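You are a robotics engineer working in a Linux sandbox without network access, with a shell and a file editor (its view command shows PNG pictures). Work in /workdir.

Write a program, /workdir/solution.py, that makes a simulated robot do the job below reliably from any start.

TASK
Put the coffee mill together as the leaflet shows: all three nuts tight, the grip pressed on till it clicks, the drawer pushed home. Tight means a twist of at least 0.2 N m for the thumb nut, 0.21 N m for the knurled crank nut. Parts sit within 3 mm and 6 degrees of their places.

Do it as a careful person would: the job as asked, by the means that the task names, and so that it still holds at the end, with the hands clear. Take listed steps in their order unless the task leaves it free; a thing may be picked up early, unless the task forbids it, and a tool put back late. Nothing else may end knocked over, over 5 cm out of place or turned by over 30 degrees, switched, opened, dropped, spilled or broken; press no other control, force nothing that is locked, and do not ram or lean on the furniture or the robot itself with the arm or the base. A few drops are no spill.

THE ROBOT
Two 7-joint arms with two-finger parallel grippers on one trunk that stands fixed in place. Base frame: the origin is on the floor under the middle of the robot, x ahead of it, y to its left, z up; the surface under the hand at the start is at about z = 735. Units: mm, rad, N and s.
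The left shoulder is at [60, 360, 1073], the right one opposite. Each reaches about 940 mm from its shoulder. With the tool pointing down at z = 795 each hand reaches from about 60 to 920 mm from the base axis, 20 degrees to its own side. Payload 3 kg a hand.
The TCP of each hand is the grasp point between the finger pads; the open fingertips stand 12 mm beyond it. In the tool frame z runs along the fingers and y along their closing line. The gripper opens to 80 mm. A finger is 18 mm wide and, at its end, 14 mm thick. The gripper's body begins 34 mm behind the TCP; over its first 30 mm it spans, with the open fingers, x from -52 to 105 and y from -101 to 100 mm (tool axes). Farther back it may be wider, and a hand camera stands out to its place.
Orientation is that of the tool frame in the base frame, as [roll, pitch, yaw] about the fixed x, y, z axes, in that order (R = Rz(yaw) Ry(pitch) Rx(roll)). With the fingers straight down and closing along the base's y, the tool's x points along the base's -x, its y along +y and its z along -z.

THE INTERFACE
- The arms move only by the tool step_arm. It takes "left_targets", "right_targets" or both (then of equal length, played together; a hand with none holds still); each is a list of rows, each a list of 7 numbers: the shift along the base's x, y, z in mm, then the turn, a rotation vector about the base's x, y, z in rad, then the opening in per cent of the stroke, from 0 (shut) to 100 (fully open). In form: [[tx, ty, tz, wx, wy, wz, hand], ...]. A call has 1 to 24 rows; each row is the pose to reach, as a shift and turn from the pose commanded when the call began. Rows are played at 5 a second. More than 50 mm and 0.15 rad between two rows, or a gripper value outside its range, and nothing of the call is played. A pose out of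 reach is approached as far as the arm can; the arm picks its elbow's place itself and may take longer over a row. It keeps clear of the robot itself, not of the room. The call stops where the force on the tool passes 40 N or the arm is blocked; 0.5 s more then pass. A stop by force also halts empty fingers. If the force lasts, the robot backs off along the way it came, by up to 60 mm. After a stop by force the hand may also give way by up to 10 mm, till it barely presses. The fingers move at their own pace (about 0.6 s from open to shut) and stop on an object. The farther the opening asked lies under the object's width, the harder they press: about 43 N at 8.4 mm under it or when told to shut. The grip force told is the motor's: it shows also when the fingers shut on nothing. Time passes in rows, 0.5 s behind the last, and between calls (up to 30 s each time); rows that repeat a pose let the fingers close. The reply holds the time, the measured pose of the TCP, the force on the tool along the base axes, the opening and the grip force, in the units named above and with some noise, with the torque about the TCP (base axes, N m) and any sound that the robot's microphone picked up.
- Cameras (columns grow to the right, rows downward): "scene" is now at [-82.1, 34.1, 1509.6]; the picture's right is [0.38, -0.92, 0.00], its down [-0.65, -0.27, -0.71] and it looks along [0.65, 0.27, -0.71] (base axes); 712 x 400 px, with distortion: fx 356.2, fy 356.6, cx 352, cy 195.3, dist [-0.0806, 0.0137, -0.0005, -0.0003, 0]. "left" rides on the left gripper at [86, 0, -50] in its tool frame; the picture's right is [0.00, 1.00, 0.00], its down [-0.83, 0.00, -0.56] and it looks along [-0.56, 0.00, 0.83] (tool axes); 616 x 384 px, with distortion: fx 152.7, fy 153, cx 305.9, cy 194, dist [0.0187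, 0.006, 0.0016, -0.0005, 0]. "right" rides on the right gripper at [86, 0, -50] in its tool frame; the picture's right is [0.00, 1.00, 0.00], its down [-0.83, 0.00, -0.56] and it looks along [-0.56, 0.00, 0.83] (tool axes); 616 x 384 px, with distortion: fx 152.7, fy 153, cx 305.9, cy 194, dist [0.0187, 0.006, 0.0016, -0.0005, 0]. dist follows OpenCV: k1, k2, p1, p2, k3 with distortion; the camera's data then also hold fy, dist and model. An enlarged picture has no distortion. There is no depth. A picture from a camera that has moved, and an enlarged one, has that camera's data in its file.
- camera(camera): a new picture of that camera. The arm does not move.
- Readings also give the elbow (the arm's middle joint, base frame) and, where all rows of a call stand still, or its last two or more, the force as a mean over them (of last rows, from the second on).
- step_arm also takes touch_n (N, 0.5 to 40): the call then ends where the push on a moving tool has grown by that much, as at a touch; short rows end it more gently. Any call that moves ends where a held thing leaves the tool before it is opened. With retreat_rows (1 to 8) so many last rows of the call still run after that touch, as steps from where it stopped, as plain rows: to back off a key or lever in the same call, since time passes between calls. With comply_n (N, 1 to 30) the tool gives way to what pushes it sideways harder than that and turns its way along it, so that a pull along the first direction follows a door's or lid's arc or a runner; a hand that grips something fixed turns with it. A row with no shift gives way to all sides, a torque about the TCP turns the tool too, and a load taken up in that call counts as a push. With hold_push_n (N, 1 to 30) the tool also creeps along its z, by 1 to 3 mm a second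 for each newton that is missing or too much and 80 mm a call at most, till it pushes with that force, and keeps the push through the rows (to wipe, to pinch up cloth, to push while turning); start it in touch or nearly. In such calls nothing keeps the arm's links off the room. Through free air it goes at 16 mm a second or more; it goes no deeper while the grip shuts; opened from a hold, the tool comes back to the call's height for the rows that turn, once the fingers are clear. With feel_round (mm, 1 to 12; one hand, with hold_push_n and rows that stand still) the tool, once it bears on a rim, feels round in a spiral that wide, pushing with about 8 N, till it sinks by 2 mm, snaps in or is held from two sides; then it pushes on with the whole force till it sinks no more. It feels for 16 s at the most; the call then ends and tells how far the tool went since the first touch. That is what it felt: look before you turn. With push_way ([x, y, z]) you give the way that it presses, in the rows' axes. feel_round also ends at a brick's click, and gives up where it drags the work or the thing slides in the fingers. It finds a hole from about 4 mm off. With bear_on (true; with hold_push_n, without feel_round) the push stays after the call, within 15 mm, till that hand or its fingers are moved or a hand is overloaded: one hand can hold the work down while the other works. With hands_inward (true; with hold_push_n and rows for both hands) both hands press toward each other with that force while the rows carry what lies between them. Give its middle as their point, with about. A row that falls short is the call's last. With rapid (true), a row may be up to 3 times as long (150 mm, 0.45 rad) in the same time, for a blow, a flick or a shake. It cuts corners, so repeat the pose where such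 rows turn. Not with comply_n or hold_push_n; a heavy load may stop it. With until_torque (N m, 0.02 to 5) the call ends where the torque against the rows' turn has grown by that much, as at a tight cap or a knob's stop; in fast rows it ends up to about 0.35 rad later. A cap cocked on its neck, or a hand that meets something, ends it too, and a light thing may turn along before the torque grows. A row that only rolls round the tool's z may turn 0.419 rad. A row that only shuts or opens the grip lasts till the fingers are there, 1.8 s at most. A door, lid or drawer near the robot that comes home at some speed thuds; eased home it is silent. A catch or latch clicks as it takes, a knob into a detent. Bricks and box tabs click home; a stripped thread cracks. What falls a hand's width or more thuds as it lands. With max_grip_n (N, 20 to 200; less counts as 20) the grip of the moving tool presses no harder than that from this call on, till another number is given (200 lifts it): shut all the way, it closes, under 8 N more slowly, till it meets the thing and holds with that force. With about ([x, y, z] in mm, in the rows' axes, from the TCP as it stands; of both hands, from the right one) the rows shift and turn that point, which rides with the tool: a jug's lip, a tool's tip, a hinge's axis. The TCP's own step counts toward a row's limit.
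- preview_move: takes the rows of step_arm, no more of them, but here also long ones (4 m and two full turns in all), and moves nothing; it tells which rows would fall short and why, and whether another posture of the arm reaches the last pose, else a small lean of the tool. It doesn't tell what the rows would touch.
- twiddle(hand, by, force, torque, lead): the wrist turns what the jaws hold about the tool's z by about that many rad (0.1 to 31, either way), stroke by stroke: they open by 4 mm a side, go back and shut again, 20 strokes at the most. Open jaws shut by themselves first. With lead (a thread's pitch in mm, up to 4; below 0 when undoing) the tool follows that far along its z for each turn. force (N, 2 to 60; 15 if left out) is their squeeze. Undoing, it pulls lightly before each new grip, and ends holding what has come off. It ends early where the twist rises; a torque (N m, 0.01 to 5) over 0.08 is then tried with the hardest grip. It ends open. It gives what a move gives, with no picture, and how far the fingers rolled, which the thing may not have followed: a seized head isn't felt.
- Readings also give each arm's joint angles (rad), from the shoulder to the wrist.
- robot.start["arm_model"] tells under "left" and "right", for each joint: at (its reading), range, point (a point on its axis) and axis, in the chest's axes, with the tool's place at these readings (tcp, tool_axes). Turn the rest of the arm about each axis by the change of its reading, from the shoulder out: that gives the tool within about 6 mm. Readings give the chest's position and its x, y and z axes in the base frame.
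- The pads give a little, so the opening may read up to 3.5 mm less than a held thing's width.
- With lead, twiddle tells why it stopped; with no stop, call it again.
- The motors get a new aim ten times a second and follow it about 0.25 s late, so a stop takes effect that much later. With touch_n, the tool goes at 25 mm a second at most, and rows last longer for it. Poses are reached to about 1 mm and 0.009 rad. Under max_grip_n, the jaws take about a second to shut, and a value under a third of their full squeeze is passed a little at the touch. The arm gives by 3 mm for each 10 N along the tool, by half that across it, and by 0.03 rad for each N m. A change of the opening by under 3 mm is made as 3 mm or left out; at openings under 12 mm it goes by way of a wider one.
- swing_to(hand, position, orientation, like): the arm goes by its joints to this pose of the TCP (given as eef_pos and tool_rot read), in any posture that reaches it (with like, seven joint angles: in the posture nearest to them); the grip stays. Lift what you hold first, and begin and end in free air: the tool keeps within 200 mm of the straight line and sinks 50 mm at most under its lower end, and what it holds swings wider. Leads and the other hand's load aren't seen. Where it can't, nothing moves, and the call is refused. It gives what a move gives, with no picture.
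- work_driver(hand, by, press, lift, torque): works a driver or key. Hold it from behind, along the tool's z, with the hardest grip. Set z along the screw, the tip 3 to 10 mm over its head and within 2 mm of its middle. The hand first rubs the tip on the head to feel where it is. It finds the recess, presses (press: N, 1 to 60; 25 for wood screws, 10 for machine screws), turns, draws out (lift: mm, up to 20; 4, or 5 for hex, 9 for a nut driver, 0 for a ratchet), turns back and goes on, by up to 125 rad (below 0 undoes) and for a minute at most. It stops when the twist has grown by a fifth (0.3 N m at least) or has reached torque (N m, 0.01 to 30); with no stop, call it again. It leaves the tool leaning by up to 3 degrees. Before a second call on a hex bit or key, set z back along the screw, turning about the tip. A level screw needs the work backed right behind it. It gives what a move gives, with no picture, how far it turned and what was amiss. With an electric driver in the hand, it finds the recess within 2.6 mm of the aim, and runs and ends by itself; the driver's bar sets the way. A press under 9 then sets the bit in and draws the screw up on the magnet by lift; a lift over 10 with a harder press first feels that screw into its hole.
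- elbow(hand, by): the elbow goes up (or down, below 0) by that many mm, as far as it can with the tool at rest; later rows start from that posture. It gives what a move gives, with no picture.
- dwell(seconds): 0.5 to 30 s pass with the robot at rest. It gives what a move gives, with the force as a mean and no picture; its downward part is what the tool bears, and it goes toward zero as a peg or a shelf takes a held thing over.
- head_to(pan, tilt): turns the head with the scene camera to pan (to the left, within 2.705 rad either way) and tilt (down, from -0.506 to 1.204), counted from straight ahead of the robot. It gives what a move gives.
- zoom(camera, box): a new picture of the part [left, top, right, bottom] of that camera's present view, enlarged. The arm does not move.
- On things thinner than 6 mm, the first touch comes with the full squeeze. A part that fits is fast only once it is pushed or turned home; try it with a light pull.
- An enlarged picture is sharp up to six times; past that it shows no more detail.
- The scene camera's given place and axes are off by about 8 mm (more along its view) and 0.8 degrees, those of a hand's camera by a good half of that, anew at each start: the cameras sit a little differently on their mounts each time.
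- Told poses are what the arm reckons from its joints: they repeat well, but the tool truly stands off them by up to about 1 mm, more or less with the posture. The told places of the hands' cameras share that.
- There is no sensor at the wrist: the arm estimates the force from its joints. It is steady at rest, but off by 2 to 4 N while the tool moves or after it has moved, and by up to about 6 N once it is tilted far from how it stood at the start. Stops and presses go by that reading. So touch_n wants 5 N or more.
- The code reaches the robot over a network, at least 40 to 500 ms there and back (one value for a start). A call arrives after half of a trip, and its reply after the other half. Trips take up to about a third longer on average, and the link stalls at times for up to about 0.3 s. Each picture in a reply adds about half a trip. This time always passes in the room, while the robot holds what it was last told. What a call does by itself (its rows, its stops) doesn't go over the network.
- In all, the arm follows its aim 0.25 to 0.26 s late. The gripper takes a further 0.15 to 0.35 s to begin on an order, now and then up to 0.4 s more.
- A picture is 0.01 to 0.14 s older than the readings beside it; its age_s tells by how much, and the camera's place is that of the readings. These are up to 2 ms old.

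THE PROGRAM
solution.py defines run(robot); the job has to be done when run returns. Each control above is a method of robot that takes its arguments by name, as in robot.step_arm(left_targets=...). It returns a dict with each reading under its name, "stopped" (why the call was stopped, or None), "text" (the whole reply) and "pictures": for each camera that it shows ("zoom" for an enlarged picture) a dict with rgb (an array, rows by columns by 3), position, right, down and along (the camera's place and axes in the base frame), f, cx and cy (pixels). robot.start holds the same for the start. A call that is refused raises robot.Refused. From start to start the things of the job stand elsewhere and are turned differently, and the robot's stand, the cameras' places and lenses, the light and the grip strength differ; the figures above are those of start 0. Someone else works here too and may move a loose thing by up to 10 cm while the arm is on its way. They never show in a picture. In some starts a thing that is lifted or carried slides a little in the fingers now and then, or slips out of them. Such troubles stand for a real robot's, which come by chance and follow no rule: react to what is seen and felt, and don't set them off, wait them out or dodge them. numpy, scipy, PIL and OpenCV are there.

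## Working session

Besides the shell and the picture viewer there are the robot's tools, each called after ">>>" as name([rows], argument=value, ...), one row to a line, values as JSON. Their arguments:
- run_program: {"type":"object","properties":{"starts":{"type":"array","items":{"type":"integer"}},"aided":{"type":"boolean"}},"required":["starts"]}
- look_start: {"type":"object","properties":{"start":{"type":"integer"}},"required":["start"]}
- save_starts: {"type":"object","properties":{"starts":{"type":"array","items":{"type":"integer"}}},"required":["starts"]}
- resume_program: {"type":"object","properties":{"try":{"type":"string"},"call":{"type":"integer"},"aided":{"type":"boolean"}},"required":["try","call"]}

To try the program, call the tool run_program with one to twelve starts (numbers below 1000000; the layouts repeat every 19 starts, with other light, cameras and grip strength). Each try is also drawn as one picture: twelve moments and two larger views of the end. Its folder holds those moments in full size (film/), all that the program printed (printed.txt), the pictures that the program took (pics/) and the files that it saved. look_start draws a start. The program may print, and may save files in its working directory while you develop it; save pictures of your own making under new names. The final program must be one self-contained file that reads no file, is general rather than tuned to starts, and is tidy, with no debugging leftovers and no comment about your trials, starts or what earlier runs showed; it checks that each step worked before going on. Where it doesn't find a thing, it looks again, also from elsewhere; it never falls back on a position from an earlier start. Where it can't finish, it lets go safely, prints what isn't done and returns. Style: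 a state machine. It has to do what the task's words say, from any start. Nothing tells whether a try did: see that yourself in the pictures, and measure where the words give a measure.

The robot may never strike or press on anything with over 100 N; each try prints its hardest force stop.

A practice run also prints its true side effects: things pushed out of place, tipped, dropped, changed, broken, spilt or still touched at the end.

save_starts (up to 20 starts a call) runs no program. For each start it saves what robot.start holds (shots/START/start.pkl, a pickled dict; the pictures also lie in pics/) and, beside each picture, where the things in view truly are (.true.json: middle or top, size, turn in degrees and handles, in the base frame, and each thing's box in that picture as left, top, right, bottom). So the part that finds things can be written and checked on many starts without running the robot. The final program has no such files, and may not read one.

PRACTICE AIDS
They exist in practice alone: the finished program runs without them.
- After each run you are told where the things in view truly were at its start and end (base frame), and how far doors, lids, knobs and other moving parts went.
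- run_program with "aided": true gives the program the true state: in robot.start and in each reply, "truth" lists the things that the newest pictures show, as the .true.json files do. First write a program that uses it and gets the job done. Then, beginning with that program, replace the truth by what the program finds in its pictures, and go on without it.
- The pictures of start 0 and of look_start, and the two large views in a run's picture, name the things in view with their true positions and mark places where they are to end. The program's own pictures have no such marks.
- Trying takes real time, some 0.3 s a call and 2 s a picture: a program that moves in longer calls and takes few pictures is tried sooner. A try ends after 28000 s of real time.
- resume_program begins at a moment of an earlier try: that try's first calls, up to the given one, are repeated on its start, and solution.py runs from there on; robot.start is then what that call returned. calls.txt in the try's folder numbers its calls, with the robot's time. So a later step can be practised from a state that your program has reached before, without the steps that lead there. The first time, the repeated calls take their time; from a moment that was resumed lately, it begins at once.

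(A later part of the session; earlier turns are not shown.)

```bash
cd /workdir && cat src/h_states.py src/f_parts.py; cat dev/trace.py dev/common.py; cat mk.sh log.sh mkfinal.py
```

```text
# ---------------------------------------------------------------- the state machine

class State(Enum):
    SURVEY = auto()     # look over the table and find every thing
    CHOOSE = auto()     # take the leaflet's next step and plan it
    FETCH = auto()      # look at the part closely and pick it up
    RELAY = auto()      # set it down so that it can be taken up better
    SHOVE = auto()      # tip it back onto its foot, or push it to where a hand can get at it
    FIT = auto()        # bring it onto its seat
    FASTEN = auto()     # tighten it, press it on or push it home
    CHECK = auto()      # see that it sits
    SLIDE = auto()      # slide the mill to where both hands reach it
    ALIGN = auto()      # turn the crank to where the leaflet shows it
    RECOVER = auto()    # get clear after something went wrong
    SEARCH = auto()     # look for a thing that is missing
    FINISH = auto()     # let go and park the arms


class Job(Skills):
    MOST_SETBACKS, MOST_STATES = 24, 300

    def __init__(self, robot):
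        super().__init__(robot)
        self.part, self.plan, self.setbacks = None, Plan(np.inf), 0
        self.unfinished = State.SURVEY      # the state to take up again after a setback

    def run(self):
        state = State.SURVEY
        for _ in range(self.MOST_STATES):
            try:
                state = getattr(self, "on_" + state.name.lower())()
            except Trouble as trouble:
                print(f"{state.name.lower()}: {trouble}")
                if isinstance(trouble, Lost):
                    self.miss(trouble.thing)
                self.setbacks += 1
                state = State.RECOVER if self.setbacks < self.MOST_SETBACKS else State.FINISH
            if state is State.FINISH:
                break
        self.on_finish()

    def miss(self, thing):
        if thing not in self.missing:
            self.missing.append(thing)

    def on_survey(self):
        self.survey(*((480, 0), (540, 60), (430, -60))[self.setbacks % 3])
        self.unfinished = None
        return State.CHOOSE

    def on_choose(self):
        if self.missing:
            return State.SEARCH
        if self.unfinished:
            return self.unfinished
        self.part = next((self.things[name] for name in STEPS if not self.things[name].done), None)
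        if self.part is None:
            return State.FINISH
        self.plan = self.make_plan(self.part)
        return State.FETCH if self.plan.arm else State.SHOVE

    def on_shove(self):
        tree = cKDTree(self.part.cloud)
        loose = [thing for thing in self.standing() if thing.handling and not thing.on_mill and (thing.kind != "spindle" or tipped(thing.T))]
        near = sorted((thing for thing in loose if tree.query(thing.cloud)[0].min() < 45), key=lambda thing: thing is not self.part)
        means = [(self.part, self.topple_plan)] * bool(tipped(self.part.T) and self.part.kind != "spindle")
        means += [(thing, self.shove_plan) for thing in near] + [(self.things["case"], self.give_way_plan)]
        for thing, planner in means:
            self.plan = planner(thing)
            if self.plan.arm:
                self.shove(self.plan.arm, thing, self.plan.goal)
                self.miss(thing)
                self.miss(self.part)
                return State.CHOOSE
        raise Lost(self.part, "is out of reach")

    def on_fetch(self):
        _, arm, grasp, _, direct = self.plan
        view, off = self.approach(arm, self.part, grasp)
        if off > 4:
            return State.CHOOSE
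        self.pick(arm, self.part, grasp, view)
        return State.FIT if direct else State.RELAY

    def on_relay(self):
        self.unfinished = None
        self.set_down(self.plan.arm, self.plan.goal)
        if tilt_of(self.part.T) > 0.01:
            self.miss(self.part)
        return State.CHOOSE

    def on_fit(self):
        arm, kind, self.snapped = self.plan.arm, self.part.kind, False
        (self.slide_in if kind == "drawer" else self.lower)(arm, self.plan.goal)
        self.release(arm, 20 if kind == "drawer" else 9)
        self.unfinished = State.FASTEN if kind in ("thumb", "knurled", "grip", "drawer") else State.CHECK
        over_posts = TABLE + 185 - arm.T[2, 3] if kind in ("ring", "spindle") else 0
        arm.move(raised(arm.T, max(45 if kind == "drawer" else 30, over_posts)), pace=12)
        return State.CHOOSE

    def on_fasten(self):
        (_, arm, grasp, seat, _), part = self.plan, self.part
        if part.kind == "drawer":
            self.push_home(arm, part, seat)
        elif part.kind == "grip":
            self.press_on(arm, part, seat, grasp)
        elif part.kind == "thumb":
            self.tighten(arm, part, seat @ flat(yaw=yaw_of(grasp.T @ DOWN)), self.twiddle)
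        else:
            helper, spindle = self.other(arm), self.base(part)
            self.sight_crank(arm)
            self.block_crank(helper)
            seat = STEPS[part.name][1] @ flat(yaw=helper.bearing(spindle.T) + PI - yaw_of(spindle.T))
            self.tighten(arm, part, seat, self.ratchet)
        return State.CHECK

    def on_check(self):
        part, base = self.part, self.base(self.part)
        out, lean = (4, 0.2) if part.kind == "crank" else (2.6, 0.09)
        if self.inspect(self.plan.arm, part, self.plan.goal) > out or tilt_of(part.T) > lean:
            self.unfinished = State.FASTEN if self.unfinished is State.FASTEN else None
            raise Trouble(f"the {part.kind} does not sit")
        turn = wrap(yaw_of(inv(base.T) @ part.T), PI / 2 if part.kind == "spindle" else 2 * PI)
        part.T = base.T @ STEPS[part.name][1] @ flat(yaw=turn)
        part.on_mill = part.done = True
        self.unfinished = dict(thumb2=State.SLIDE, knurled=State.ALIGN, drawer=State.ALIGN).get(part.name)
        return State.CHOOSE

    def on_slide(self):
        shift = self.mill_shift(self.other(self.plan.arm))
        if shift.any():
            self.drag_mill(self.plan.arm, shift)
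        else:
            self.unfinished = None
        return State.CHOOSE

    def on_align(self):
        self.free_crank(self.other(self.plan.arm))
        self.plan = Plan(0, min(self.arms, key=lambda arm: np.linalg.norm(arm.shoulder - self.things["case"].middle)))
        self.align_crank(self.plan.arm)
        self.unfinished = None
        return State.CHOOSE

    def on_recover(self):
        for arm in self.arms:
            if arm.load and not arm.holds():
                arm.load.T = arm.T @ arm.load.held
                self.miss(arm.load)
                arm.load.held = arm.load = self.unfinished = None
        arm = self.plan.arm
        if arm:
            self.get_clear(arm)
        if arm and arm.load:
            self.unfinished = State.FIT if self.plan.direct else State.RELAY
            plan = self.way_down(arm)
            if plan.arm and arm.load.kind != "spindle":
                self.plan, self.unfinished = plan, State.RELAY
                return State.RELAY
        return State.CHOOSE

    def on_search(self):
        thing = self.missing[0]
        seated = thing is self.part and self.unfinished in (State.FASTEN, State.CHECK)
        if not (seated and self.look_again(self.plan.arm, thing, self.plan.goal)):
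            if seated:
                self.unfinished = None
            if not self.seek(thing):
                print(f"search: the {thing.kind} is not to be found")
                return State.FINISH
        self.missing.remove(thing)
        return State.CHOOSE

    def on_finish(self):
        for arm in sorted(self.arms, key=lambda arm: arm is not self.plan.arm) if self.things else ():
            with suppress(Trouble):
                self.get_clear(arm)
                if arm.load and arm.holds() and self.way_down(arm).arm:
                    self.set_down(arm, self.way_down(arm).goal)
            with suppress(Trouble):
                self.park(arm)
        undone = [name for name in STEPS if name not in self.things or not self.things[name].done]
        undone += ["laying the crank along the bridge"] * (self.unfinished is State.ALIGN)
        print("Not done: " + ", ".join(undone) if undone else "The mill is put together.")


def run(robot):
    Job(robot).run()


# ---------------------------------------------------------------- how each part is handled

def hold(x=0.0, y=0.0, z=0.0, yaw=0.0, pitch=0.0, roll=0.0):
    """A pose of the hand in a part's frame; the camera looks along `yaw`, and `pitch` lifts it."""
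    return flat(x, y, z, yaw) @ pose(turn=rot((roll, 0, 0)) @ rot((0, pitch, 0))) @ DOWN


class Grasp(NamedTuple):
    T: np.ndarray
    width: float


class Handling(NamedTuple):
    grasps: list    # those with which the part can be fitted
    carries: list   # further ones, only to move it on the table
    turns: tuple    # the yaws at which it fits its seat
    rise: float     # this far over its seat it is clear of the mill
    drop: float     # this far over its seat it is guided, and may be let go
    deep: float     # the hand takes it down to this far over its seat


ROUND = np.arange(24) * PI / 12
ALONG, ACROSS = (0, PI), (-PI / 2, PI / 2)
PITCHES = (0, -0.45, 0.45, 0.8)


def grasps(width, places, yaws, pitches=(0,)):
    return [Grasp(hold(*place, yaw, pitch), width) for place, yaw, pitch in product(places, yaws, pitches)]


HANDLING = dict(
    ring=Handling(grasps(42, [(0, 0, 21)], ROUND[abs(np.cos(ROUND)) > 0.7]),
                  grasps(42, [(0, 0, 27)], ROUND, PITCHES), ALONG, 19, 9, 6.5),
    spindle=Handling(grasps(11.5, [(0, 0, 90)], ROUND), [], ROUND[::6], 44, 3.5, -1),
    hopper=Handling([Grasp(flat(yaw=yaw) @ hold(0, side * 42.6, 44.5, 0, 0.5, -side * 0.35), 4.5)
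                     for yaw in ROUND for side in (-1, 1)], [], ROUND, 105, 4, 1),
    bridge=Handling(grasps(21.4, [(0, 0, 15)], ALONG),
                    grasps(21.4, [(x, 0, 15) for x in (-37, 0, 37)], ALONG, PITCHES), ALONG, 60, 14, 7.5),
    thumb=Handling(grasps(26.3, [(0, 0, 16)], ROUND), grasps(26.3, [(0, 0, 16)], ROUND, PITCHES[1:]), ROUND, 15, 7.5, 4.5),
    crank=Handling(grasps(22, [(0, 0, 14.5)], [0]),
                   grasps(22, [(0, 0, 15)], ALONG, PITCHES) + grasps(13, [(x, 0, 15) for x in (30, 60)], ALONG, PITCHES)
                   + grasps(7, [(CRANK_ARM, 0, 26)], ROUND[::2], PITCHES), (0,), 29, 4.5, 0.5),
    knurled=Handling(grasps(29.2, [(0, 0, 16)], ROUND), grasps(29.2, [(0, 0, 16)], ROUND, PITCHES[1:]), ROUND, 18, 10.5, 7),
    grip=Handling(grasps(31.4, [(0, 0, 26)], ROUND, PITCHES[:3]), grasps(31.4, [(0, 0, 24)], ROUND, PITCHES[3:]), ROUND, 23, 14, 10),
    drawer=Handling(grasps(56.6, [(0, 12, 30)], [PI / 2], (-0.2, -0.35)) + grasps(56.6, [(0, 12, 30)], [-PI / 2], (0.55, 0.65, 0.8)),
                    grasps(56.6, [(0, 12, 30), (0, 35, 30)], ACROSS, PITCHES)
                    + grasps(3, [(-26.8, 30, 33), (26.8, 30, 33)], ACROSS, PITCHES[:3])
                    + grasps(3.4, [(0, 89.7, 33)], ALONG, PITCHES[:3]), (0,), 0, 0, 0))

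# Where along its axis a round part that has tipped over is gripped, and its width there.
WAISTS = dict(ring=((29,), 42), spindle=((38, 62, 84), 11.5), hopper=((4,), 58), thumb=((16,), 26.3),
              knurled=((16,), 29.2), grip=((24,), 31))

# The leaflet's steps in their order: each part's name, what it sits on, and where.
STEPS = dict(ring=("case", flat(z=66.5)),
             spindle=("case", flat(z=62)),
             hopper=("case", flat(z=DECK)),
             bridge=("case", flat(z=SHOULDER)),
             thumb1=("case", flat(-POST_X, 0, SHOULDER + 10)),
             thumb2=("case", flat(POST_X, 0, SHOULDER + 10)),
             crank=("spindle", flat(z=94.5)),
             knurled=("spindle", flat(z=106.4)),
             grip=("crank", flat(CRANK_ARM, 0, 9)),
             drawer=("case", flat(0, -WALL, FLOOR)))
# How far the heading of a part is varied where it catches on its way down.
SWAY = dict(ring=0.006, bridge=0.008, crank=0.04)
DRAWER_CLEAR, DRAWER_HELD = 108.0, 58.0
KNOB = (0, -28.6, 20.6)
PLINTH = Box(*SHAPES["case"].ends.T)


class Thing:
    def __init__(self, name, T):
        self.name, self.kind, self.T = name, kind_of(name), T
        self.shape, self.handling = SHAPES[self.kind], HANDLING.get(self.kind)
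        self.held = self.width = self.share = None
        self.on_mill = self.done = name == "case"
        self.sighted = False

    @property
    def middle(self):
        return middle_of(self.shape, self.T)

    @property
    def cloud(self):
        return apply(self.T, self.shape.skin)

    def set_on_table(self, tilted):
        """The thing's pose with its middle over the origin, at the table's height."""
        turn = pose(turn=self.T[:3, :3] if tilted else None)
        return grounded(self.shape, turn @ pose(-self.shape.ends.mean(0)), TABLE)

    def turning_grasps(self):
        """Grasps of a tipped part about whose level closing line the hand can turn it up."""
        (heights, width), axis = WAISTS.get(self.kind, ((), 0)), self.T[:3, 2]
        if self.kind == "hopper" and axis[2] > -0.7:
            return []
        points = np.maximum(self.T[:3, 3] + np.outer(heights, axis), (-np.inf, -np.inf, TABLE + 17))
        yaws = ROUND[::2] if axis[2] < -0.7 else np.arctan2(axis[1], axis[0]) + np.array(ALONG)
        return [Grasp(inv(self.T) @ hold(*point, yaw, pitch), width) for point, yaw, pitch in product(points, yaws, PITCHES)]
def trace(name):
    f=getattr(Job,name)
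    def g(s):
        if name!='on_choose': print('>>>',name,s.part and s.part.name,'t',s.reading['t'],'w',s.plan.arm and s.plan.arm.width,'call',D.n)
        r=f(s)
        if name=='on_survey':
            for t in s.things.values(): print('   FOUND',t.name,desc(t.T),t in s.missing)
        if name=='on_choose' and r is State.FETCH: p=s.plan; print('>>> PLAN',s.part.name,f'{p.cost:.1f}',p.arm.side,p.direct,desc(p.grasp.T@DOWN))
        if name=='on_check' and D.truth: print('   TRUE',true(s.part.kind),'case',true('case'),'crank',true('crank'))
        if name=='on_finish' and 'case' in s.things: scene(s,apply(s.things['case'].T,(0,0,90)),170,'end')
        return r
    setattr(Job,name,g)
for n in dir(Job):
    if n.startswith('on_'): trace(n)
SURV=dict(views=[],back=[])
_ov=Arm.overlook; _zm=Arm.zoom
def pack(a,v): return (v.rgb,v.f,v.centre,v.T,a.T,a.width)
def zoom(a,m,size):
    v=_zm(a,m,size)
    if not a.job.things:
        if size==0.29: SURV['views'].append(pack(a,v))
        if size==0.55:
            SURV['back'].append(pack(a,v))
            if len(SURV['back'])==3: pickle.dump((camera_pose(a.job.robot.start['pictures']['scene']),SURV['views'],SURV['back'],None),open('survey.pkl','wb'))
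    elif size==0.29: pickle.dump(pack(a,v),open(f'v{D.n:03d}.pkl','wb'))
    return v
Arm.zoom=zoom
_sp=Job.spot_part
def spot_part(j,arms,part,views,around,tried):
    pickle.dump((part.name,around,j.top,{t.name:t.T for t in j.standing()}),open(f'spot{D.n:03d}.pkl','wb'))
    if D.truth: print('   SPOT',D.n,part.name,around,'TRUE',true(part.kind))
    r=_sp(j,arms,part,views,around,tried); print('   SPOTTED',r,desc(part.T),part.middle); return r
Job.spot_part=spot_part

_cf=confirm
def confirm(kind,guesses,first,second):
    s,T=_cf(kind,guesses,first,second); print(f'   CONFIRM [{D.n}] {kind} {s:.2f} lean {np.degrees(tilt_of(T)):.0f}',middle_of(SHAPES[kind],T).round())
    overlay(second,[(SHAPES[kind],T)],'confirm_'+kind); return s,T

_sh=Job.shove
def shove(j,arm,thing,stroke):
    print('>>> STROKE',thing.name,arm.side,len(stroke),f'{j.plan.cost:.1f}',desc(stroke[0]@DOWN),'to',stroke[-1][:3,3],'thing',desc(thing.T))
    _sh(j,arm,thing,stroke)
Job.shove=shove


import pickle, os, time
np.set_printoptions(precision=2,suppress=True,linewidth=200)
_print=print
def print(*a,**k):
    with open('log.txt','a') as f: _print(*a,file=f)
    if str(a[0]).startswith(('Not done','The mill')): _print(*a)
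def desc(T):
    return f'{T[:3,3].round(2)} yaw {np.degrees(yaw_of(T)):.2f} tilt {np.degrees(rotvec((flat(yaw=-yaw_of(T))@T)[:3,:3])[:2]).round(2)}'
NAMES=dict(case='coffee mill case',ring='ring burr',spindle='burr spindle',hopper='brass mill hopper',bridge='bearing bridge',crank='mill crank',drawer='wooden mill drawer',thumb='thumb nut',knurled='knurled crank nut',grip='crank grip',block='spindle block')
class D: n=0; job=None; truth=None; pics=True; fits=[]
def overlay(view,items,name,s=1.0):
    im=cv2.resize(view.rgb[...,::-1],None,fx=s,fy=s,interpolation=cv2.INTER_CUBIC)
    for shape,T in items:
        E=view.outline(shape,T,7/view.scale(T[:3,3]))
        for u in view.project(apply(T,E[:,:3])): cv2.circle(im,(int((u[0]+.5)*s*8-4),int((u[1]+.5)*s*8-4)),6,(255,0,255),-1,cv2.LINE_AA,3)
    cv2.imwrite(f'o{D.n:03d}_{name}.jpg',im,[1,92])
_refine=refine
def refine(shape,T,views,spread,*a,**k):
    T2,q=_refine(shape,T,views,spread,*a,**k)
    if not D.job.things: return T2,q
    kind=next((k for k,s in SHAPES.items() if s is shape),'x')
    print(f'   [{D.n}] fit {kind} {desc(T2)} share {q:.2f} | moved {desc(inv(T)@T2)}')
    if D.pics: overlay(views[-1],[(shape,T2)],kind)
    v=views[-1]; pickle.dump((kind,v.rgb,v.f,v.centre,v.T,T2,D.job.reading),open(f'f{D.n:03d}_{kind}.pkl','wb'))
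    return T2,q
_call=Skills.call
def call(s,name,**k):
    D.n+=1; D.job=s
    r=_call(s,name,**k)
    if r.get('truth'): D.truth=r['truth']
    if name not in('zoom','camera'):
        extra=[l for l in r['text'].split('\n') if not l.startswith(('t:','left_','right_','chest','head ','left joints','right joints','stops so far'))]
        if extra or r['stopped']: print("   !",D.n,name,str(extra or r["stopped"]).replace("the force on the tool changed by as much as was asked; the commanded pose now lies on the row's line, as far along as the tool got","TOUCH")[:260])
    return r
Skills.call=call
def show(a,tag=''):
    print(f'[{D.n}]',tag,'t',a.job.reading['t'],desc(a.T@DOWN),'F',a.force,'M',a.read('wrist_torque'),'w',a.width,a.read('grip_force'))
def true(kind): return [(t['centre'],t['yaw'],t['tilt']) for t in D.truth if t['name']==NAMES[kind]]
def from_truth(things):
    out={}
    for kind,name in NAMES.items():
        for i,t in enumerate([t for t in things if t['name']==name]):
            T=flat(*t['centre'][:2],t['foot_top_z'][0]-.5+8*(kind=='spindle'),np.radians(t['yaw']))@flat(-39.7*(kind=='crank'),-31.3*(kind=='drawer'))
            nm=kind+(str(i+1) if kind=='thumb' else ''); out[nm]=Thing(nm,T)
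    out['block']=Thing('block',raised(out['spindle'].T,-14))
    return out
def all_truth(n):
    import json
    best={}
    for c in('scene','left','right'):
        ts=json.load(open(f'/workdir/shots/{n%19}/pics/000_{c}.true.json'))['things']
        for t in ts: best[(t['name'],tuple(t['centre']))]=t
    return list(best.values())
def scene(j,P,rad,name):
    v=View(j.robot.start['pictures']['scene']); P=np.array(P,float); uv=v.project(P); h=max(30,rad*v.scale(P))
    uv=np.clip(uv,[h*1.78+1,h+1],[711-h*1.78,399-h])
    r=j.call('zoom',camera='scene',box=[float(x) for x in(uv[0]-h*1.78,uv[1]-h,uv[0]+h*1.78,uv[1]+h)])
    cv2.imwrite(f'o{D.n:03d}_{name}.jpg',r['pictures']['zoom']['rgb'][...,::-1])
def say(r): print('   TEXT',[l for l in r['text'].split('\n') if not l.startswith(('t:','left_','right_','chest','head ','left joints','right joints','stops so far'))],{k:v for k,v in r.items() if not k.startswith(('left_','right_','chest','head','text','truth','pictures'))})

def note(tag,T): print(f'   [{D.n}] {tag}',desc(T))
def setup(robot,n):
    j=Job(robot); D.job=j; j.things=from_truth(all_truth(n)); j.scene_lens=View(robot.start['pictures']['scene'])
    found,top=pickle.load(open(f'/workdir/dev/got{n%19}.pkl','rb')); j.top=top
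    z0=j.things['drawer'].T[2,3]
    for t in j.things.values(): t.T[2,3]+=734.5-z0
    j.things['leaflet']=Thing('leaflet',found['leaflet'])
    return j
def which(robot):
    c=[t for t in robot.start['truth'] if t['name']==NAMES['case']][0]['centre']
    return min(range(19),key=lambda n:np.linalg.norm(from_truth(all_truth(n))['case'].T[:2,3]-c[:2]))
def resumed(robot,n,done=(),cal=True):
    st=pickle.load(open(f'/workdir/shots/{n}/start.pkl','rb')); robot.start.update(st)
    j=setup(robot,n); j.call('dwell',seconds=.5); seen=[]
    for c in('scene','left','right'): j.call('camera',camera=c); seen+=[t for t in D.truth if t not in seen]
    D.truth=seen
    for name in ('case',)+tuple(STEPS):
        th=j.things[name]; t=true(th.kind)
        if name in done:
            th.T=j.base(th).T@STEPS[name][1]; th.done=th.on_mill=True
            if name in('spindle','crank'): th.T=flat(*th.T[:3,3],np.radians(t[0][1]))
        elif t and th.kind!='thumb': th.T=flat(*t[0][0][:2],TABLE+14*(name=='spindle'),np.radians(t[0][1]))@flat(-39.7*(name=='crank'),-31.3*(name=='drawer'))
    for a in j.arms:
        a.opening=a.width
        if cal and a.width>20: print('cal',a.calibrate())
    return j
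#!/bin/bash
cd /workdir; cat src/*.py dev/common.py "$@" > solution.py; python3 -m py_compile solution.py
#!/bin/bash
# condensed log of a run folder
for d in "$@"; do echo "== $d"; grep -v "] fit \|TOUCH\|] down\|] stroke\|recognise\|] find\|] seen\|] inspect\|   TRUE\|FOUND.*False\|>>> on_\(fetch\|fit\|check\|fasten\|slide\|align\|survey\|relay\)\|>>> PLAN.*True\|fingers rolled\|the torque grew\|] slid" $d/log.txt | cut -c1-${W:-150} | head -${N:-40}; done
import glob,re
s=''.join(open(f).read() for f in sorted(glob.glob('/workdir/src/*.py')))
s=''.join(l for l in s.splitlines(True) if not l.strip().startswith('note('))
open('/workdir/solution.py','w').write(s); compile(s,'s','exec'); print(len(s.splitlines()),'lines')
```

```bash
cd /workdir && N=120 W=170 ./log.sh runs/044_start30 | tail -120
```

```text
   ! 83 step_arm ['heard: thud', 'stopped in row 7 (left hand): the held thing left the tool; the commanded pose is now the measured one']
fit: the left arm did not arrive (stopped in row 7 (left hand): the held thing left the tool; the commanded pose is now the measured one)
>>> on_recover hopper t 138.4 w 0.0 call 83
>>> on_search hopper t 140.6 w 10.0 call 85
   SPOT 90 hopper [648.87 429.72] TRUE [([630.0, 606.0, 764.0], 46.0, 171)]
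   [98] confirm hopper 0.79 0.05 lean 171 [631.75 609.76 786.66] yaw -26.80 tilt [166.11  39.9 ]
   [98] confirm hopper 0.06 0 lean 0 [630.69 607.3  734.6 ] yaw -0.00 tilt [-0.01  0.  ]
   [98] confirm hopper 0.38 0 lean 174 [632.43 608.71 781.22] yaw -28.46 tilt [169.17  42.46]
   [98] confirm hopper 0.03 0.05 lean 67 [640.71 592.67 762.56] yaw 124.35 tilt [ 0.35 66.92]
   [98] confirm hopper 0.05 0.05 lean 157 [627.08 623.75 792.07] yaw -81.36 tilt [ -8.66 156.75]
   [98] confirm hopper 0.02 0 lean 0 [630.2  616.04 734.5 ] yaw 105.33 tilt [-0.  0.]
   [98] confirm hopper 0.18 0 lean 177 [630.44 614.58 778.89] yaw -91.34 tilt [-25.46 175.22]
   [98] confirm hopper -0.03 0.09408933850265082 lean 154 [624.86 626.46 792.11] yaw -76.86 tilt [ -9.29 153.26]
   [98] confirm hopper -0.01 0.05 lean 136 [626.52 618.79 796.27] yaw -39.16 tilt [-14.31 135.  ]
   CONFIRM [98] hopper 0.79 lean 171 [631. 606. 764.]
   SPOTTED True [631.75 609.76 786.66] yaw -26.80 tilt [166.11  39.9 ] [630.93 606.27 764.44]
>>> PLAN hopper 2.5 left False [0. 0. 4.] yaw 126.99 tilt [-31.61 143.86]
>>> on_search hopper t 289.8 w 71.5 call 115
   SPOT 120 hopper [531.85  27.18] TRUE [([544.0, 18.0, 769.0], 94.0, 66)]
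   [125] confirm hopper 0.78 0.05 lean 66 [544.97  -4.41 759.39] yaw 94.03 tilt [ 0.2 65.7]
   [125] confirm hopper 0.78 0.05 lean 66 [544.96  -4.41 759.39] yaw 93.89 tilt [ 0.04 65.7 ]
   [125] confirm hopper -0.00 0.1462868192645298 lean 3 [541.2   30.23 732.35] yaw -0.19 tilt [2.46 0.62]
   [125] confirm hopper 0.13 0 lean 0 [541.68  30.06 734.38] yaw -0.20 tilt [ 0.   -0.01]
   [125] confirm hopper 0.06 0 lean 179 [541.16  28.26 779.67] yaw 144.79 tilt [  53.84 -170.48]
   CONFIRM [125] hopper 0.78 lean 66 [544.  16. 769.]
   SPOTTED True [544.96  -4.41 759.39] yaw 93.89 tilt [ 0.04 65.7 ] [543.59  16.04 768.65]
>>> on_shove hopper t 338.8 w None call 125
>>> STROKE hopper left 5 1.3 [541.81  43.06 817.61] yaw -86.15 tilt [0. 0.] to [546.62 -28.29 804.66] thing [544.96  -4.41 759.39] yaw 93.89 tilt [ 0.04 65.7 ]
>>> on_search hopper t 358.4 w 0.0 call 131
   SPOT 136 hopper [549.47 -55.02] TRUE [([547.0, -30.0, 757.0], 93.0, 0)]
   [141] confirm hopper 0.83 0.05 lean 0 [546.54 -30.62 734.95] yaw -0.82 tilt [-0.25 -0.31]
   [141] confirm hopper 0.88 0 lean 0 [546.41 -30.53 734.95] yaw -0.90 tilt [-0.03 -0.08]
   [141] confirm hopper 0.12 0 lean 178 [545.79 -30.31 779.42] yaw 16.59 tilt [176.43 -27.04]
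   [141] confirm hopper 0.05 0.05 lean 61 [550.21 -54.07 769.67] yaw 93.45 tilt [ 0.46 61.49]
   [141] confirm hopper 0.02 0.05 lean 63 [550.31 -54.63 766.77] yaw 94.60 tilt [ 0.17 62.52]
   CONFIRM [141] hopper 0.88 lean 0 [546. -31. 757.]
   SPOTTED True [546.41 -30.53 734.95] yaw -0.90 tilt [-0.03 -0.08] [546.38 -30.52 757.45]
fetch: the thumb is not where it was
>>> on_recover thumb2 t 715.4 w 41.2 call 241
>>> on_search thumb2 t 720.9 w 51.3 call 243
   SPOT 248 thumb2 [456.19 141.47] TRUE [([584.0, 395.0, 878.0], -64.0, 0), ([532.0, 79.0, 742.0], 109.0, 0)]
   [253] confirm thumb 0.64 0.05 lean 0 [532.3   77.8  734.54] yaw 0.16 tilt [-0.32 -0.35]
   [253] confirm thumb 0.68 0 lean 0 [532.22  77.87 734.55] yaw 0.16 tilt [-0.   -0.01]
   [253] confirm thumb 0.41 0 lean 179 [531.98  77.8  753.1 ] yaw -165.09 tilt [ -22.84 -177.41]
   [253] confirm thumb 0.37 0.05 lean 179 [532.23  77.9  753.66] yaw 38.28 tilt [-169.02   58.32]
   [253] confirm thumb 0.68 0 lean 0 [532.22  77.87 734.55] yaw 0.19 tilt [-0.   -0.01]
   [253] confirm thumb 0.40 0 lean 179 [531.98  77.79 753.11] yaw -170.56 tilt [ -15.18 -178.15]
   CONFIRM [253] thumb 0.68 lean 0 [532.  78. 742.]
   SPOTTED True [532.22  77.87 734.55] yaw 0.16 tilt [-0.   -0.01] [532.22  77.87 742.05]
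>>> PLAN crank 6.7 left False [81.7  0.  26. ] yaw -90.00 tilt [0. 0.]
   ! 327 step_arm ['heard: thud', 'stopped in row 15 (left hand): the held thing left the tool; the commanded pose is now the measured one']
fit: the left arm did not arrive (stopped in row 15 (left hand): the held thing left the tool; the commanded pose is now the measured one)
>>> on_recover crank t 1005.0 w 0.0 call 327
>>> on_search crank t 1007.5 w 10.0 call 329
   SPOT 334 crank [505.23 224.15] TRUE [([492.0, 224.0, 742.0], -109.0, 171)]
   [339] confirm crank 0.50 0.05 lean 170 [505.73 262.21 748.18] yaw 96.02 tilt [ -37.07 -166.29]
   [339] confirm crank 0.17 0 lean 0 [506.11 262.   735.06] yaw -107.88 tilt [-0.    0.02]
   [339] confirm crank 0.55 0 lean 170 [505.75 262.24 748.14] yaw 92.50 tilt [ -31.97 -167.42]
   [339] confirm crank 0.50 0.05 lean 170 [505.72 262.23 748.15] yaw 97.84 tilt [ -39.67 -165.67]
   [339] confirm crank 0.17 0 lean 0 [506.09 261.95 735.08] yaw -107.96 tilt [-0.    0.02]
   [339] confirm crank 0.55 0 lean 170 [505.77 262.25 748.15] yaw 90.31 tilt [ -28.79 -167.99]
   [339] confirm crank 0.14 0.05043628300169682 lean 90 [499.93 264.37 744.05] yaw -102.52 tilt [-90.04   4.66]
   [339] confirm crank 0.35 0.05 lean 12 [504.51 260.43 737.3 ] yaw -108.96 tilt [ -3.68 -11.11]
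   [339] confirm crank 0.19 0 lean 0 [506.35 262.68 735.  ] yaw -107.93 tilt [-0.    0.03]
   [339] confirm crank 0.53 0 lean 170 [506.36 262.49 747.68] yaw 41.81 tilt [  42.39 -164.88]
   [339] confirm crank 0.35 0.05 lean 12 [504.47 260.48 737.42] yaw -108.92 tilt [ -3.72 -11.  ]
   [339] confirm crank 0.19 0 lean 0 [506.33 262.66 734.99] yaw -107.89 tilt [-0.    0.03]
   [339] confirm crank 0.53 0 lean 170 [506.37 262.5  747.68] yaw 41.78 tilt [  42.44 -164.87]
   [339] confirm crank 0.11 0.05 lean 21 [509.  261.7 738.8] yaw -106.15 tilt [21.4   1.44]
   [339] confirm crank 0.21 0 lean 0 [506.41 262.62 735.  ] yaw -107.16 tilt [-0.    0.03]
   [339] confirm crank 0.53 0 lean 170 [506.33 262.37 747.72] yaw 41.36 tilt [  43.06 -164.75]
   CONFIRM [339] crank 0.55 lean 170 [493. 223. 741.]
   SPOTTED True [505.75 262.24 748.14] yaw 92.50 tilt [ -31.97 -167.42] [492.51 223.1  741.3 ]
>>> on_shove crank t 1075.6 w None call 339
>>> STROKE crank left 5 0.6 [518.19 215.73 764.44] yaw -18.98 tilt [0. 0.] to [482.81 227.9  769.53] thing [505.75 262.24 748.14] yaw 92.50 tilt [ -31.97 -167.42]
>>> on_search crank t 1098.7 w 0.0 call 345
   SPOT 350 crank [457.12 234.57] TRUE [([473.0, 229.0, 745.0], -113.0, 90)]
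   [355] confirm crank 0.38 0.05 lean 88 [477.08 270.37 745.24] yaw -111.80 tilt [-88.3    2.58]
   [355] confirm crank 0.38 0.05 lean 88 [477.08 270.37 745.25] yaw -111.80 tilt [-88.32   2.58]
   [355] confirm crank 0.26 0.05 lean 85 [486.83 266.22 744.75] yaw -116.27 tilt [84.57  1.37]
   [355] confirm crank 0.20 0.05 lean 22 [474.31 273.89 738.72] yaw -111.91 tilt [22.11  0.63]
   [355] confirm crank 0.09 0 lean 0 [469.   275.57 734.67] yaw -111.56 tilt [ 0.   -0.01]
   [355] confirm crank 0.21 0 lean 172 [470.25 275.23 748.9 ] yaw 61.17 tilt [   9.28 -171.85]
   [355] confirm crank 0.18 0.05 lean 20 [445.13 199.47 741.55] yaw 67.14 tilt [-20.21   1.54]
   [355] confirm crank 0.15 0 lean 0 [442.28 201.17 734.64] yaw 66.68 tilt [ 0.   -0.01]
   [355] confirm crank 0.30 0 lean 172 [439.78 200.11 750.24] yaw -101.07 tilt [ -17.09 -171.12]
   CONFIRM [355] crank 0.38 lean 88 [474. 229. 744.]
   SPOTTED False [470.36 273.72 748.14] yaw 92.50 tilt [ -31.97 -167.42] [457.12 234.57 741.3 ]
   SPOT 366 crank [457.12 234.57] TRUE [([473.0, 229.0, 745.0], -113.0, 90)]
   [371] confirm crank 0.46 0.09978462801084334 lean 90 [476.72 270.13 742.87] yaw -112.83 tilt [-89.6    0.94]
   [371] confirm crank 0.28 0.26541225447022043 lean 90 [476.71 269.57 740.3 ] yaw -114.18 tilt [-89.9   -1.06]
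   [371] confirm crank 0.35 0.09533105962348903 lean 92 [487.7  265.65 743.27] yaw -116.22 tilt [92.06  1.31]
   [371] confirm crank -0.03 0.3459589451539841 lean 11 [477.77 272.04 744.48] yaw -111.57 tilt [-3.01 10.27]
   [371] confirm crank 0.26 0 lean 0 [478.32 270.65 734.65] yaw -112.06 tilt [0.01 0.  ]
   [371] confirm crank 0.20 0 lean 171 [478.52 271.07 748.07] yaw 74.67 tilt [ -11.56 -170.42]
   [371] confirm crank -0.14 0.34480390331160227 lean 11 [478.55 289.05 730.84] yaw -114.06 tilt [ -3.26 -10.84]
   [371] confirm crank 0.22 0 lean 0 [480.99 291.45 734.58] yaw -114.27 tilt [-0. -0.]
   [371] confirm crank 0.27 0 lean 171 [479.17 292.33 748.11] yaw 60.17 tilt [  10.32 -170.67]
   CONFIRM [371] crank 0.46 lean 90 [473. 228. 743.]
   SPOTTED True [476.72 270.13 742.87] yaw -112.83 tilt [-89.6    0.94] [473.35 228.38 742.55]
>>> on_shove crank t 1300.0 w None call 371
>>> STROKE crank right 5 2.4 [491.09 220.89 758.45] yaw 66.57 tilt [0. 0.] to [465.42 232.01 759.42] thing [476.72 270.13 742.87] yaw -112.83 tilt [-89.6    0.94]
   ! 373 elbow ['right hand out of reach, approached as far as the arm can: row 1']
>>> on_search crank t 1328.8 w 0.0 call 379
   SPOT 384 crank [447.46 239.49] TRUE [([456.0, 235.0, 745.0], -113.0, 90)]
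   [389] confirm crank 0.42 0.05 lean 91 [459.57 276.5  748.05] yaw -109.14 tilt [-90.49   6.66]
   [389] confirm crank 0.42 0.05 lean 91 [459.58 276.51 748.03] yaw -109.16 tilt [-90.46   6.65]
   [389] confirm crank 0.02 0.31310665196600285 lean 173 [460.03 275.84 749.15] yaw -32.00 tilt [ 132.34 -111.58]
   [389] confirm crank 0.25 0 lean 0 [458.33 276.11 734.52] yaw -112.62 tilt [-0.01 -0.01]
   [389] confirm crank 0.36 0 lean 169 [458.62 275.96 748.63] yaw -13.97 tilt [ 112.01 -126.25]
   [389] confirm crank 0.17 0.10708567029746519 lean 18 [455.71 274.77 736.38] yaw -110.84 tilt [-11.85 -12.9 ]
   [389] confirm crank 0.11 0 lean 0 [459.67 277.98 734.59] yaw -109.38 tilt [-0. -0.]
   [389] confirm crank 0.32 0 lean 171 [460.82 279.36 748.51] yaw 24.50 tilt [  64.65 -158.08]
   [389] confirm crank 0.09 0.05 lean 10 [420.15 179.72 747.65] yaw 68.75 tilt [4.67 9.12]
   [389] confirm crank 0.14 0 lean 0 [420.94 182.82 734.58] yaw 68.48 tilt [ 0. -0.]
   [389] confirm crank 0.36 0 lean 167 [418.95 181.11 748.14] yaw -19.05 tilt [-123.71 -112.72]
   [389] confirm crank 0.22 0.05 lean 11 [424.85 204.04 747.35] yaw 62.50 tilt [8.62 6.09]
   [389] confirm crank 0.15 0 lean 0 [426.26 204.79 734.64] yaw 62.90 tilt [0. 0.]
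   [389] confirm crank 0.24 0 lean 171 [426.39 203.49 748.3 ] yaw -87.94 tilt [ -43.07 -165.6 ]
   CONFIRM [389] crank 0.42 lean 91 [456. 235. 745.]
```

```bash
cd /workdir && N=400 W=190 ./log.sh runs/044_start30 | grep -v "] confirm" | tail -42; ls runs/044_start30 | grep confirm_crank; cat src/b_parts.py | sed -n 1,81p
```

```text
   SPOTTED False [470.36 273.72 748.14] yaw 92.50 tilt [ -31.97 -167.42] [457.12 234.57 741.3 ]
   SPOT 366 crank [457.12 234.57] TRUE [([473.0, 229.0, 745.0], -113.0, 90)]
   CONFIRM [371] crank 0.46 lean 90 [473. 228. 743.]
   SPOTTED True [476.72 270.13 742.87] yaw -112.83 tilt [-89.6    0.94] [473.35 228.38 742.55]
>>> on_shove crank t 1300.0 w None call 371
>>> STROKE crank right 5 2.4 [491.09 220.89 758.45] yaw 66.57 tilt [0. 0.] to [465.42 232.01 759.42] thing [476.72 270.13 742.87] yaw -112.83 tilt [-89.6    0.94]
   ! 373 elbow ['right hand out of reach, approached as far as the arm can: row 1']
>>> on_search crank t 1328.8 w 0.0 call 379
   SPOT 384 crank [447.46 239.49] TRUE [([456.0, 235.0, 745.0], -113.0, 90)]
   CONFIRM [389] crank 0.42 lean 91 [456. 235. 745.]
   SPOTTED True [459.58 276.51 748.03] yaw -109.16 tilt [-90.46   6.65] [456.26 234.87 744.96]
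>>> on_shove crank t 1397.8 w None call 389
>>> STROKE crank right 2 -17.0 [428.33 262.8  751.5 ] yaw 30.00 tilt [0. 0.] to [520.25 170.88 751.5 ] thing [459.58 276.51 748.03] yaw -109.16 tilt [-90.46   6.65]
>>> on_search crank t 1435.2 w 0.0 call 396
   SPOT 401 crank [547.93 142.97] TRUE [([542.0, 152.0, 745.0], -130.0, 90)]
   CONFIRM [406] crank 0.35 lean 171 [532. 159. 741.]
   SPOTTED False [551.26 184.61 748.03] yaw -109.16 tilt [-90.46   6.65] [547.93 142.97 744.96]
   SPOT 417 crank [547.93 142.97] TRUE [([542.0, 152.0, 745.0], -130.0, 90)]
   CONFIRM [422] crank 0.32 lean 171 [516. 140. 741.]
   SPOTTED False [551.26 184.61 748.03] yaw -109.16 tilt [-90.46   6.65] [547.93 142.97 744.96]
   SPOT 432 crank [547.93 142.97] TRUE [([542.0, 152.0, 745.0], -130.0, 90)]
   SPOTTED False [551.26 184.61 748.03] yaw -109.16 tilt [-90.46   6.65] [547.93 142.97 744.96]
   ! 441 elbow ['left hand out of reach, approached as far as the arm can: row 1']
   SPOT 446 crank [524.12 399.45] TRUE [([542.0, 152.0, 745.0], -130.0, 90)]
   SPOTTED False [551.26 184.61 748.03] yaw -109.16 tilt [-90.46   6.65] [547.93 142.97 744.96]
   SPOT 457 crank [524.12 399.45] TRUE [([542.0, 152.0, 745.0], -130.0, 90)]
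   SPOTTED False [551.26 184.61 748.03] yaw -109.16 tilt [-90.46   6.65] [547.93 142.97 744.96]
   SPOT 469 crank [ 626.   -141.18] TRUE [([542.0, 152.0, 745.0], -130.0, 90)]
   SPOTTED False [551.26 184.61 748.03] yaw -109.16 tilt [-90.46   6.65] [547.93 142.97 744.96]
   SPOT 479 crank [626.   103.82] TRUE [([542.0, 152.0, 745.0], -130.0, 90)]
   SPOTTED False [551.26 184.61 748.03] yaw -109.16 tilt [-90.46   6.65] [547.93 142.97 744.96]
   SPOT 489 crank [626.   348.82] TRUE [([542.0, 152.0, 745.0], -130.0, 90)]
   SPOTTED False [551.26 184.61 748.03] yaw -109.16 tilt [-90.46   6.65] [547.93 142.97 744.96]
   SPOT 494 crank [626.   593.82] TRUE [([542.0, 152.0, 745.0], -130.0, 90)]
   CONFIRM [499] crank 0.14 lean 84 [551. 545. 748.]
   CONFIRM [504] crank 0.36 lean 94 [870. 417. 760.]
   SPOTTED False [551.26 184.61 748.03] yaw -109.16 tilt [-90.46   6.65] [547.93 142.97 744.96]
   SPOT 513 crank [626.   838.82] TRUE [([542.0, 152.0, 745.0], -130.0, 90)]
   SPOTTED False [551.26 184.61 748.03] yaw -109.16 tilt [-90.46   6.65] [547.93 142.97 744.96]
search: the crank is not to be found
>>> on_finish crank t 2388.7 w 80.0 call 519
Not done: crank, knurled, grip, drawer
o339_confirm_crank.jpg
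o355_confirm_crank.jpg
o371_confirm_crank.jpg
o389_confirm_crank.jpg
o406_confirm_crank.jpg
o422_confirm_crank.jpg
o499_confirm_crank.jpg
o504_confirm_crank.jpg


# ---------------------------------------------------------------- the mill's parts (mm, origin in the foot)

TABLE = 734.5
FLOOR, WALL, DECK, SHOULDER, POST_X, CRANK_ARM, BLOCK = 12.7, 53.7, 80.5, 126.7, 60.0, 81.7, 14.0


class Card(Solid):
    """The leaflet: a tent card that is known by its rim and the lines of its printed grid."""

    SLOPE = np.array([0, 0.438, 0.899])

    def __init__(self):
        super().__init__(*[Box(212, (14 * k, 195 - 4.5 * k), (29 * k, 29 * k + 29)) for k in range(10)])

    def outline(self, eye, gap):
        lines = [((-201, v), (201, v)) for v in (10, 98, 184, 271)] + [((-210, 0), (210, 0))]
        lines += [((u, 10), (u, 271)) for u in (-210, -201, -100.5, 0, 100.5, 201, 210)]
        return np.vstack([segment(*[(u, 0, 0) + v * self.SLOPE for u, v in line], 2 * gap) for line in lines])


SHAPES = dict(
    case=Solid(
        Solid(Box(78.8, 64.8, (0, FLOOR)), Box(65.9, WALL, (FLOOR, 52.4)), Box(73.9, 57.8, (52.4, DECK)),
              *[Placed(Turned([(6.4, DECK), (6.4, SHOULDER), (3, SHOULDER), (3, 146.3), (2, 147.3)]), flat(x))
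                for x in (-POST_X, POST_X)],
              holes=[Box(29.6, (-WALL, 41), (FLOOR, 52.4)), Box(28.5, 4.6, (66, DECK)),
                     Turned([(16.5, 52.4), (16.5, 66), (21.6, 66), (21.6, DECK)])]),
        Solid(Box(20, 8.4, (54, 62.3)), holes=[rod(4.6, 54, 62.3)])),
    ring=Solid(rod(21, 0, 27), Box(27.6, 3.6, (0, 13)), holes=[Turned([(14.5, 0), (17.2, 27)])]),
    spindle=Solid(Turned([(4, -8), (4, 0), (13.3, 0), (7.1, 27), (6, 27), (6, 93.6)]),
                  Box(3.4, 3.4, (93.6, 105)), Turned([(3, 105), (3, 117.2), (2, 118.2)])),
    leaflet=Card(),
    block=Solid(Box(35, 35, (0, BLOCK))),
    hopper=Solid(Turned([(29.4, 0), (29.4, 2), (24.8, 2), (24.8, 14.7), (37.2, 24), (42.85, 33), (44.85, 45)], smooth=(4, 5)),
                 holes=[Turned([(21.8, 0), (21.8, 15.4), (33.7, 24), (40.1, 33), (42.9, 45)], smooth=(2, 3))]),
    bridge=Solid(Box(71, 10.8, (0, 10)), rod(9.8, 10, 10.4),
                 holes=[rod(6.5, 0, 10.4), *[Placed(rod(4.1, 0, 10), flat(x)) for x in (-POST_X, POST_X)]]),
    thumb=Solid(Turned([(8.5, 0), (8.5, 3.9), (12.5, 3.9), (13.3, 5), (13.3, 14), (12.3, 15)]), holes=[rod(3.3, 0, 15)]),
    crank=Solid(Box(10.9, 10.9, (0, 11.9)), Box((10.9, 90.2), 6.55, (0, 8.8)),
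                Placed(Turned([(4, 8.8), (4, 25.8), (2.8, 27)]), flat(CRANK_ARM)), holes=[Box(4.2, 4.2, (0, 11.9))]),
    knurled=Solid(Turned([(9, 0), (9, 3.7), (14.6, 5.4), (14.6, 15.6), (13.6, 16.7), (7, 19.8), (1, 20)], smooth=(3, 4, 5, 6)),
                  holes=[rod(3.2, 0, 12)]),
    grip=Solid(Turned([(10.5, 0), (10.5, 7.9), (15.3, 17), (15.55, 24.6), (14.5, 29.6), (10.6, 32.5), (4, 34.2)],
                      smooth=(1, 2, 3, 4, 5, 6))),
    drawer=Solid(Box(28.3, (0, 91.4), (0, 37.5)), Box(32.7, (-8.4, 0), (0.5, 38.6)),
                 Placed(Turned([(5, 8.4), (5, 15.6), (9.5, 19.5), (9.5, 26.4), (8, 28.6)]),
                        pose((0, 0, 20.6), rot((PI / 2, 0, 0)))),
                 holes=[Box(25.4, (3.1, 88), (2.6, 37.5))]))


def hand_shape(opening):
    """The gripper in its tool frame."""
    half = opening / 2
    fingers = [Box(width, sorted((side * (half + near), side * (half + far))), z)
               for side in (-1, 1)
               for width, near, far, z in ((9, 0, 14.5, (-5.5, 12)), (10, 7, 20, (-14, -5.5)),
                                           (10.5, 12, 26.5, (-24, -14)), (10.5, 8, 26.5, (-34, -24)))]
    return Solid(*fingers, Box(21, 102, (-60, -34)), Box(31, 104, (-105, -60)), Box((-52, -21), 16, (-80, -37)),
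                 Box((68, 106), 15, (-78, -37)), Box((21, 70), 9, (-105, -62)), Box(46, 104, (-160, -98)))


SHAPES["helper"] = hand_shape(0)
SHAPES["stand"] = Solid(SHAPES["block"], Placed(SHAPES["spindle"], flat(z=BLOCK)))


def pad_edges(opening):
    """The crisp edges of both finger pads that the hand's camera sees."""
    x, top, mid, groove, deep = 8.8, -5.4, 3.38, 2.19, 1.57
    rim = [(x, 7, top), (x, 0, top), (groove, 0, top), (0, deep, top), (-groove, 0, top), (-x, 0, top), (-x, 7, top)]
    lines = list(zip(rim, rim[1:])) + [
        ((x, deep, mid), (x, 0, mid + groove)), ((x, deep, mid), (x, 0, mid - groove)),
        ((6.89, 0.5, 11.3), (6.89, 8, 11.3)), ((-x, 0, top), (-x, 0, mid - groove)),
        ((x, 9.51, top + 1), (x, 9.51, 9)), ((x, 14.23, top + 1), (x, 14.23, 9))]
    found = []
    for side in (-1, 1):
        for line in lines:
            a, b = (np.array(line) + (0, opening / 2, 0)) * (1, side, 1)
            found.append(segment(a + 0.3 * unit(b - a), b - 0.3 * unit(b - a), 0.5))
    return np.vstack(found)
```

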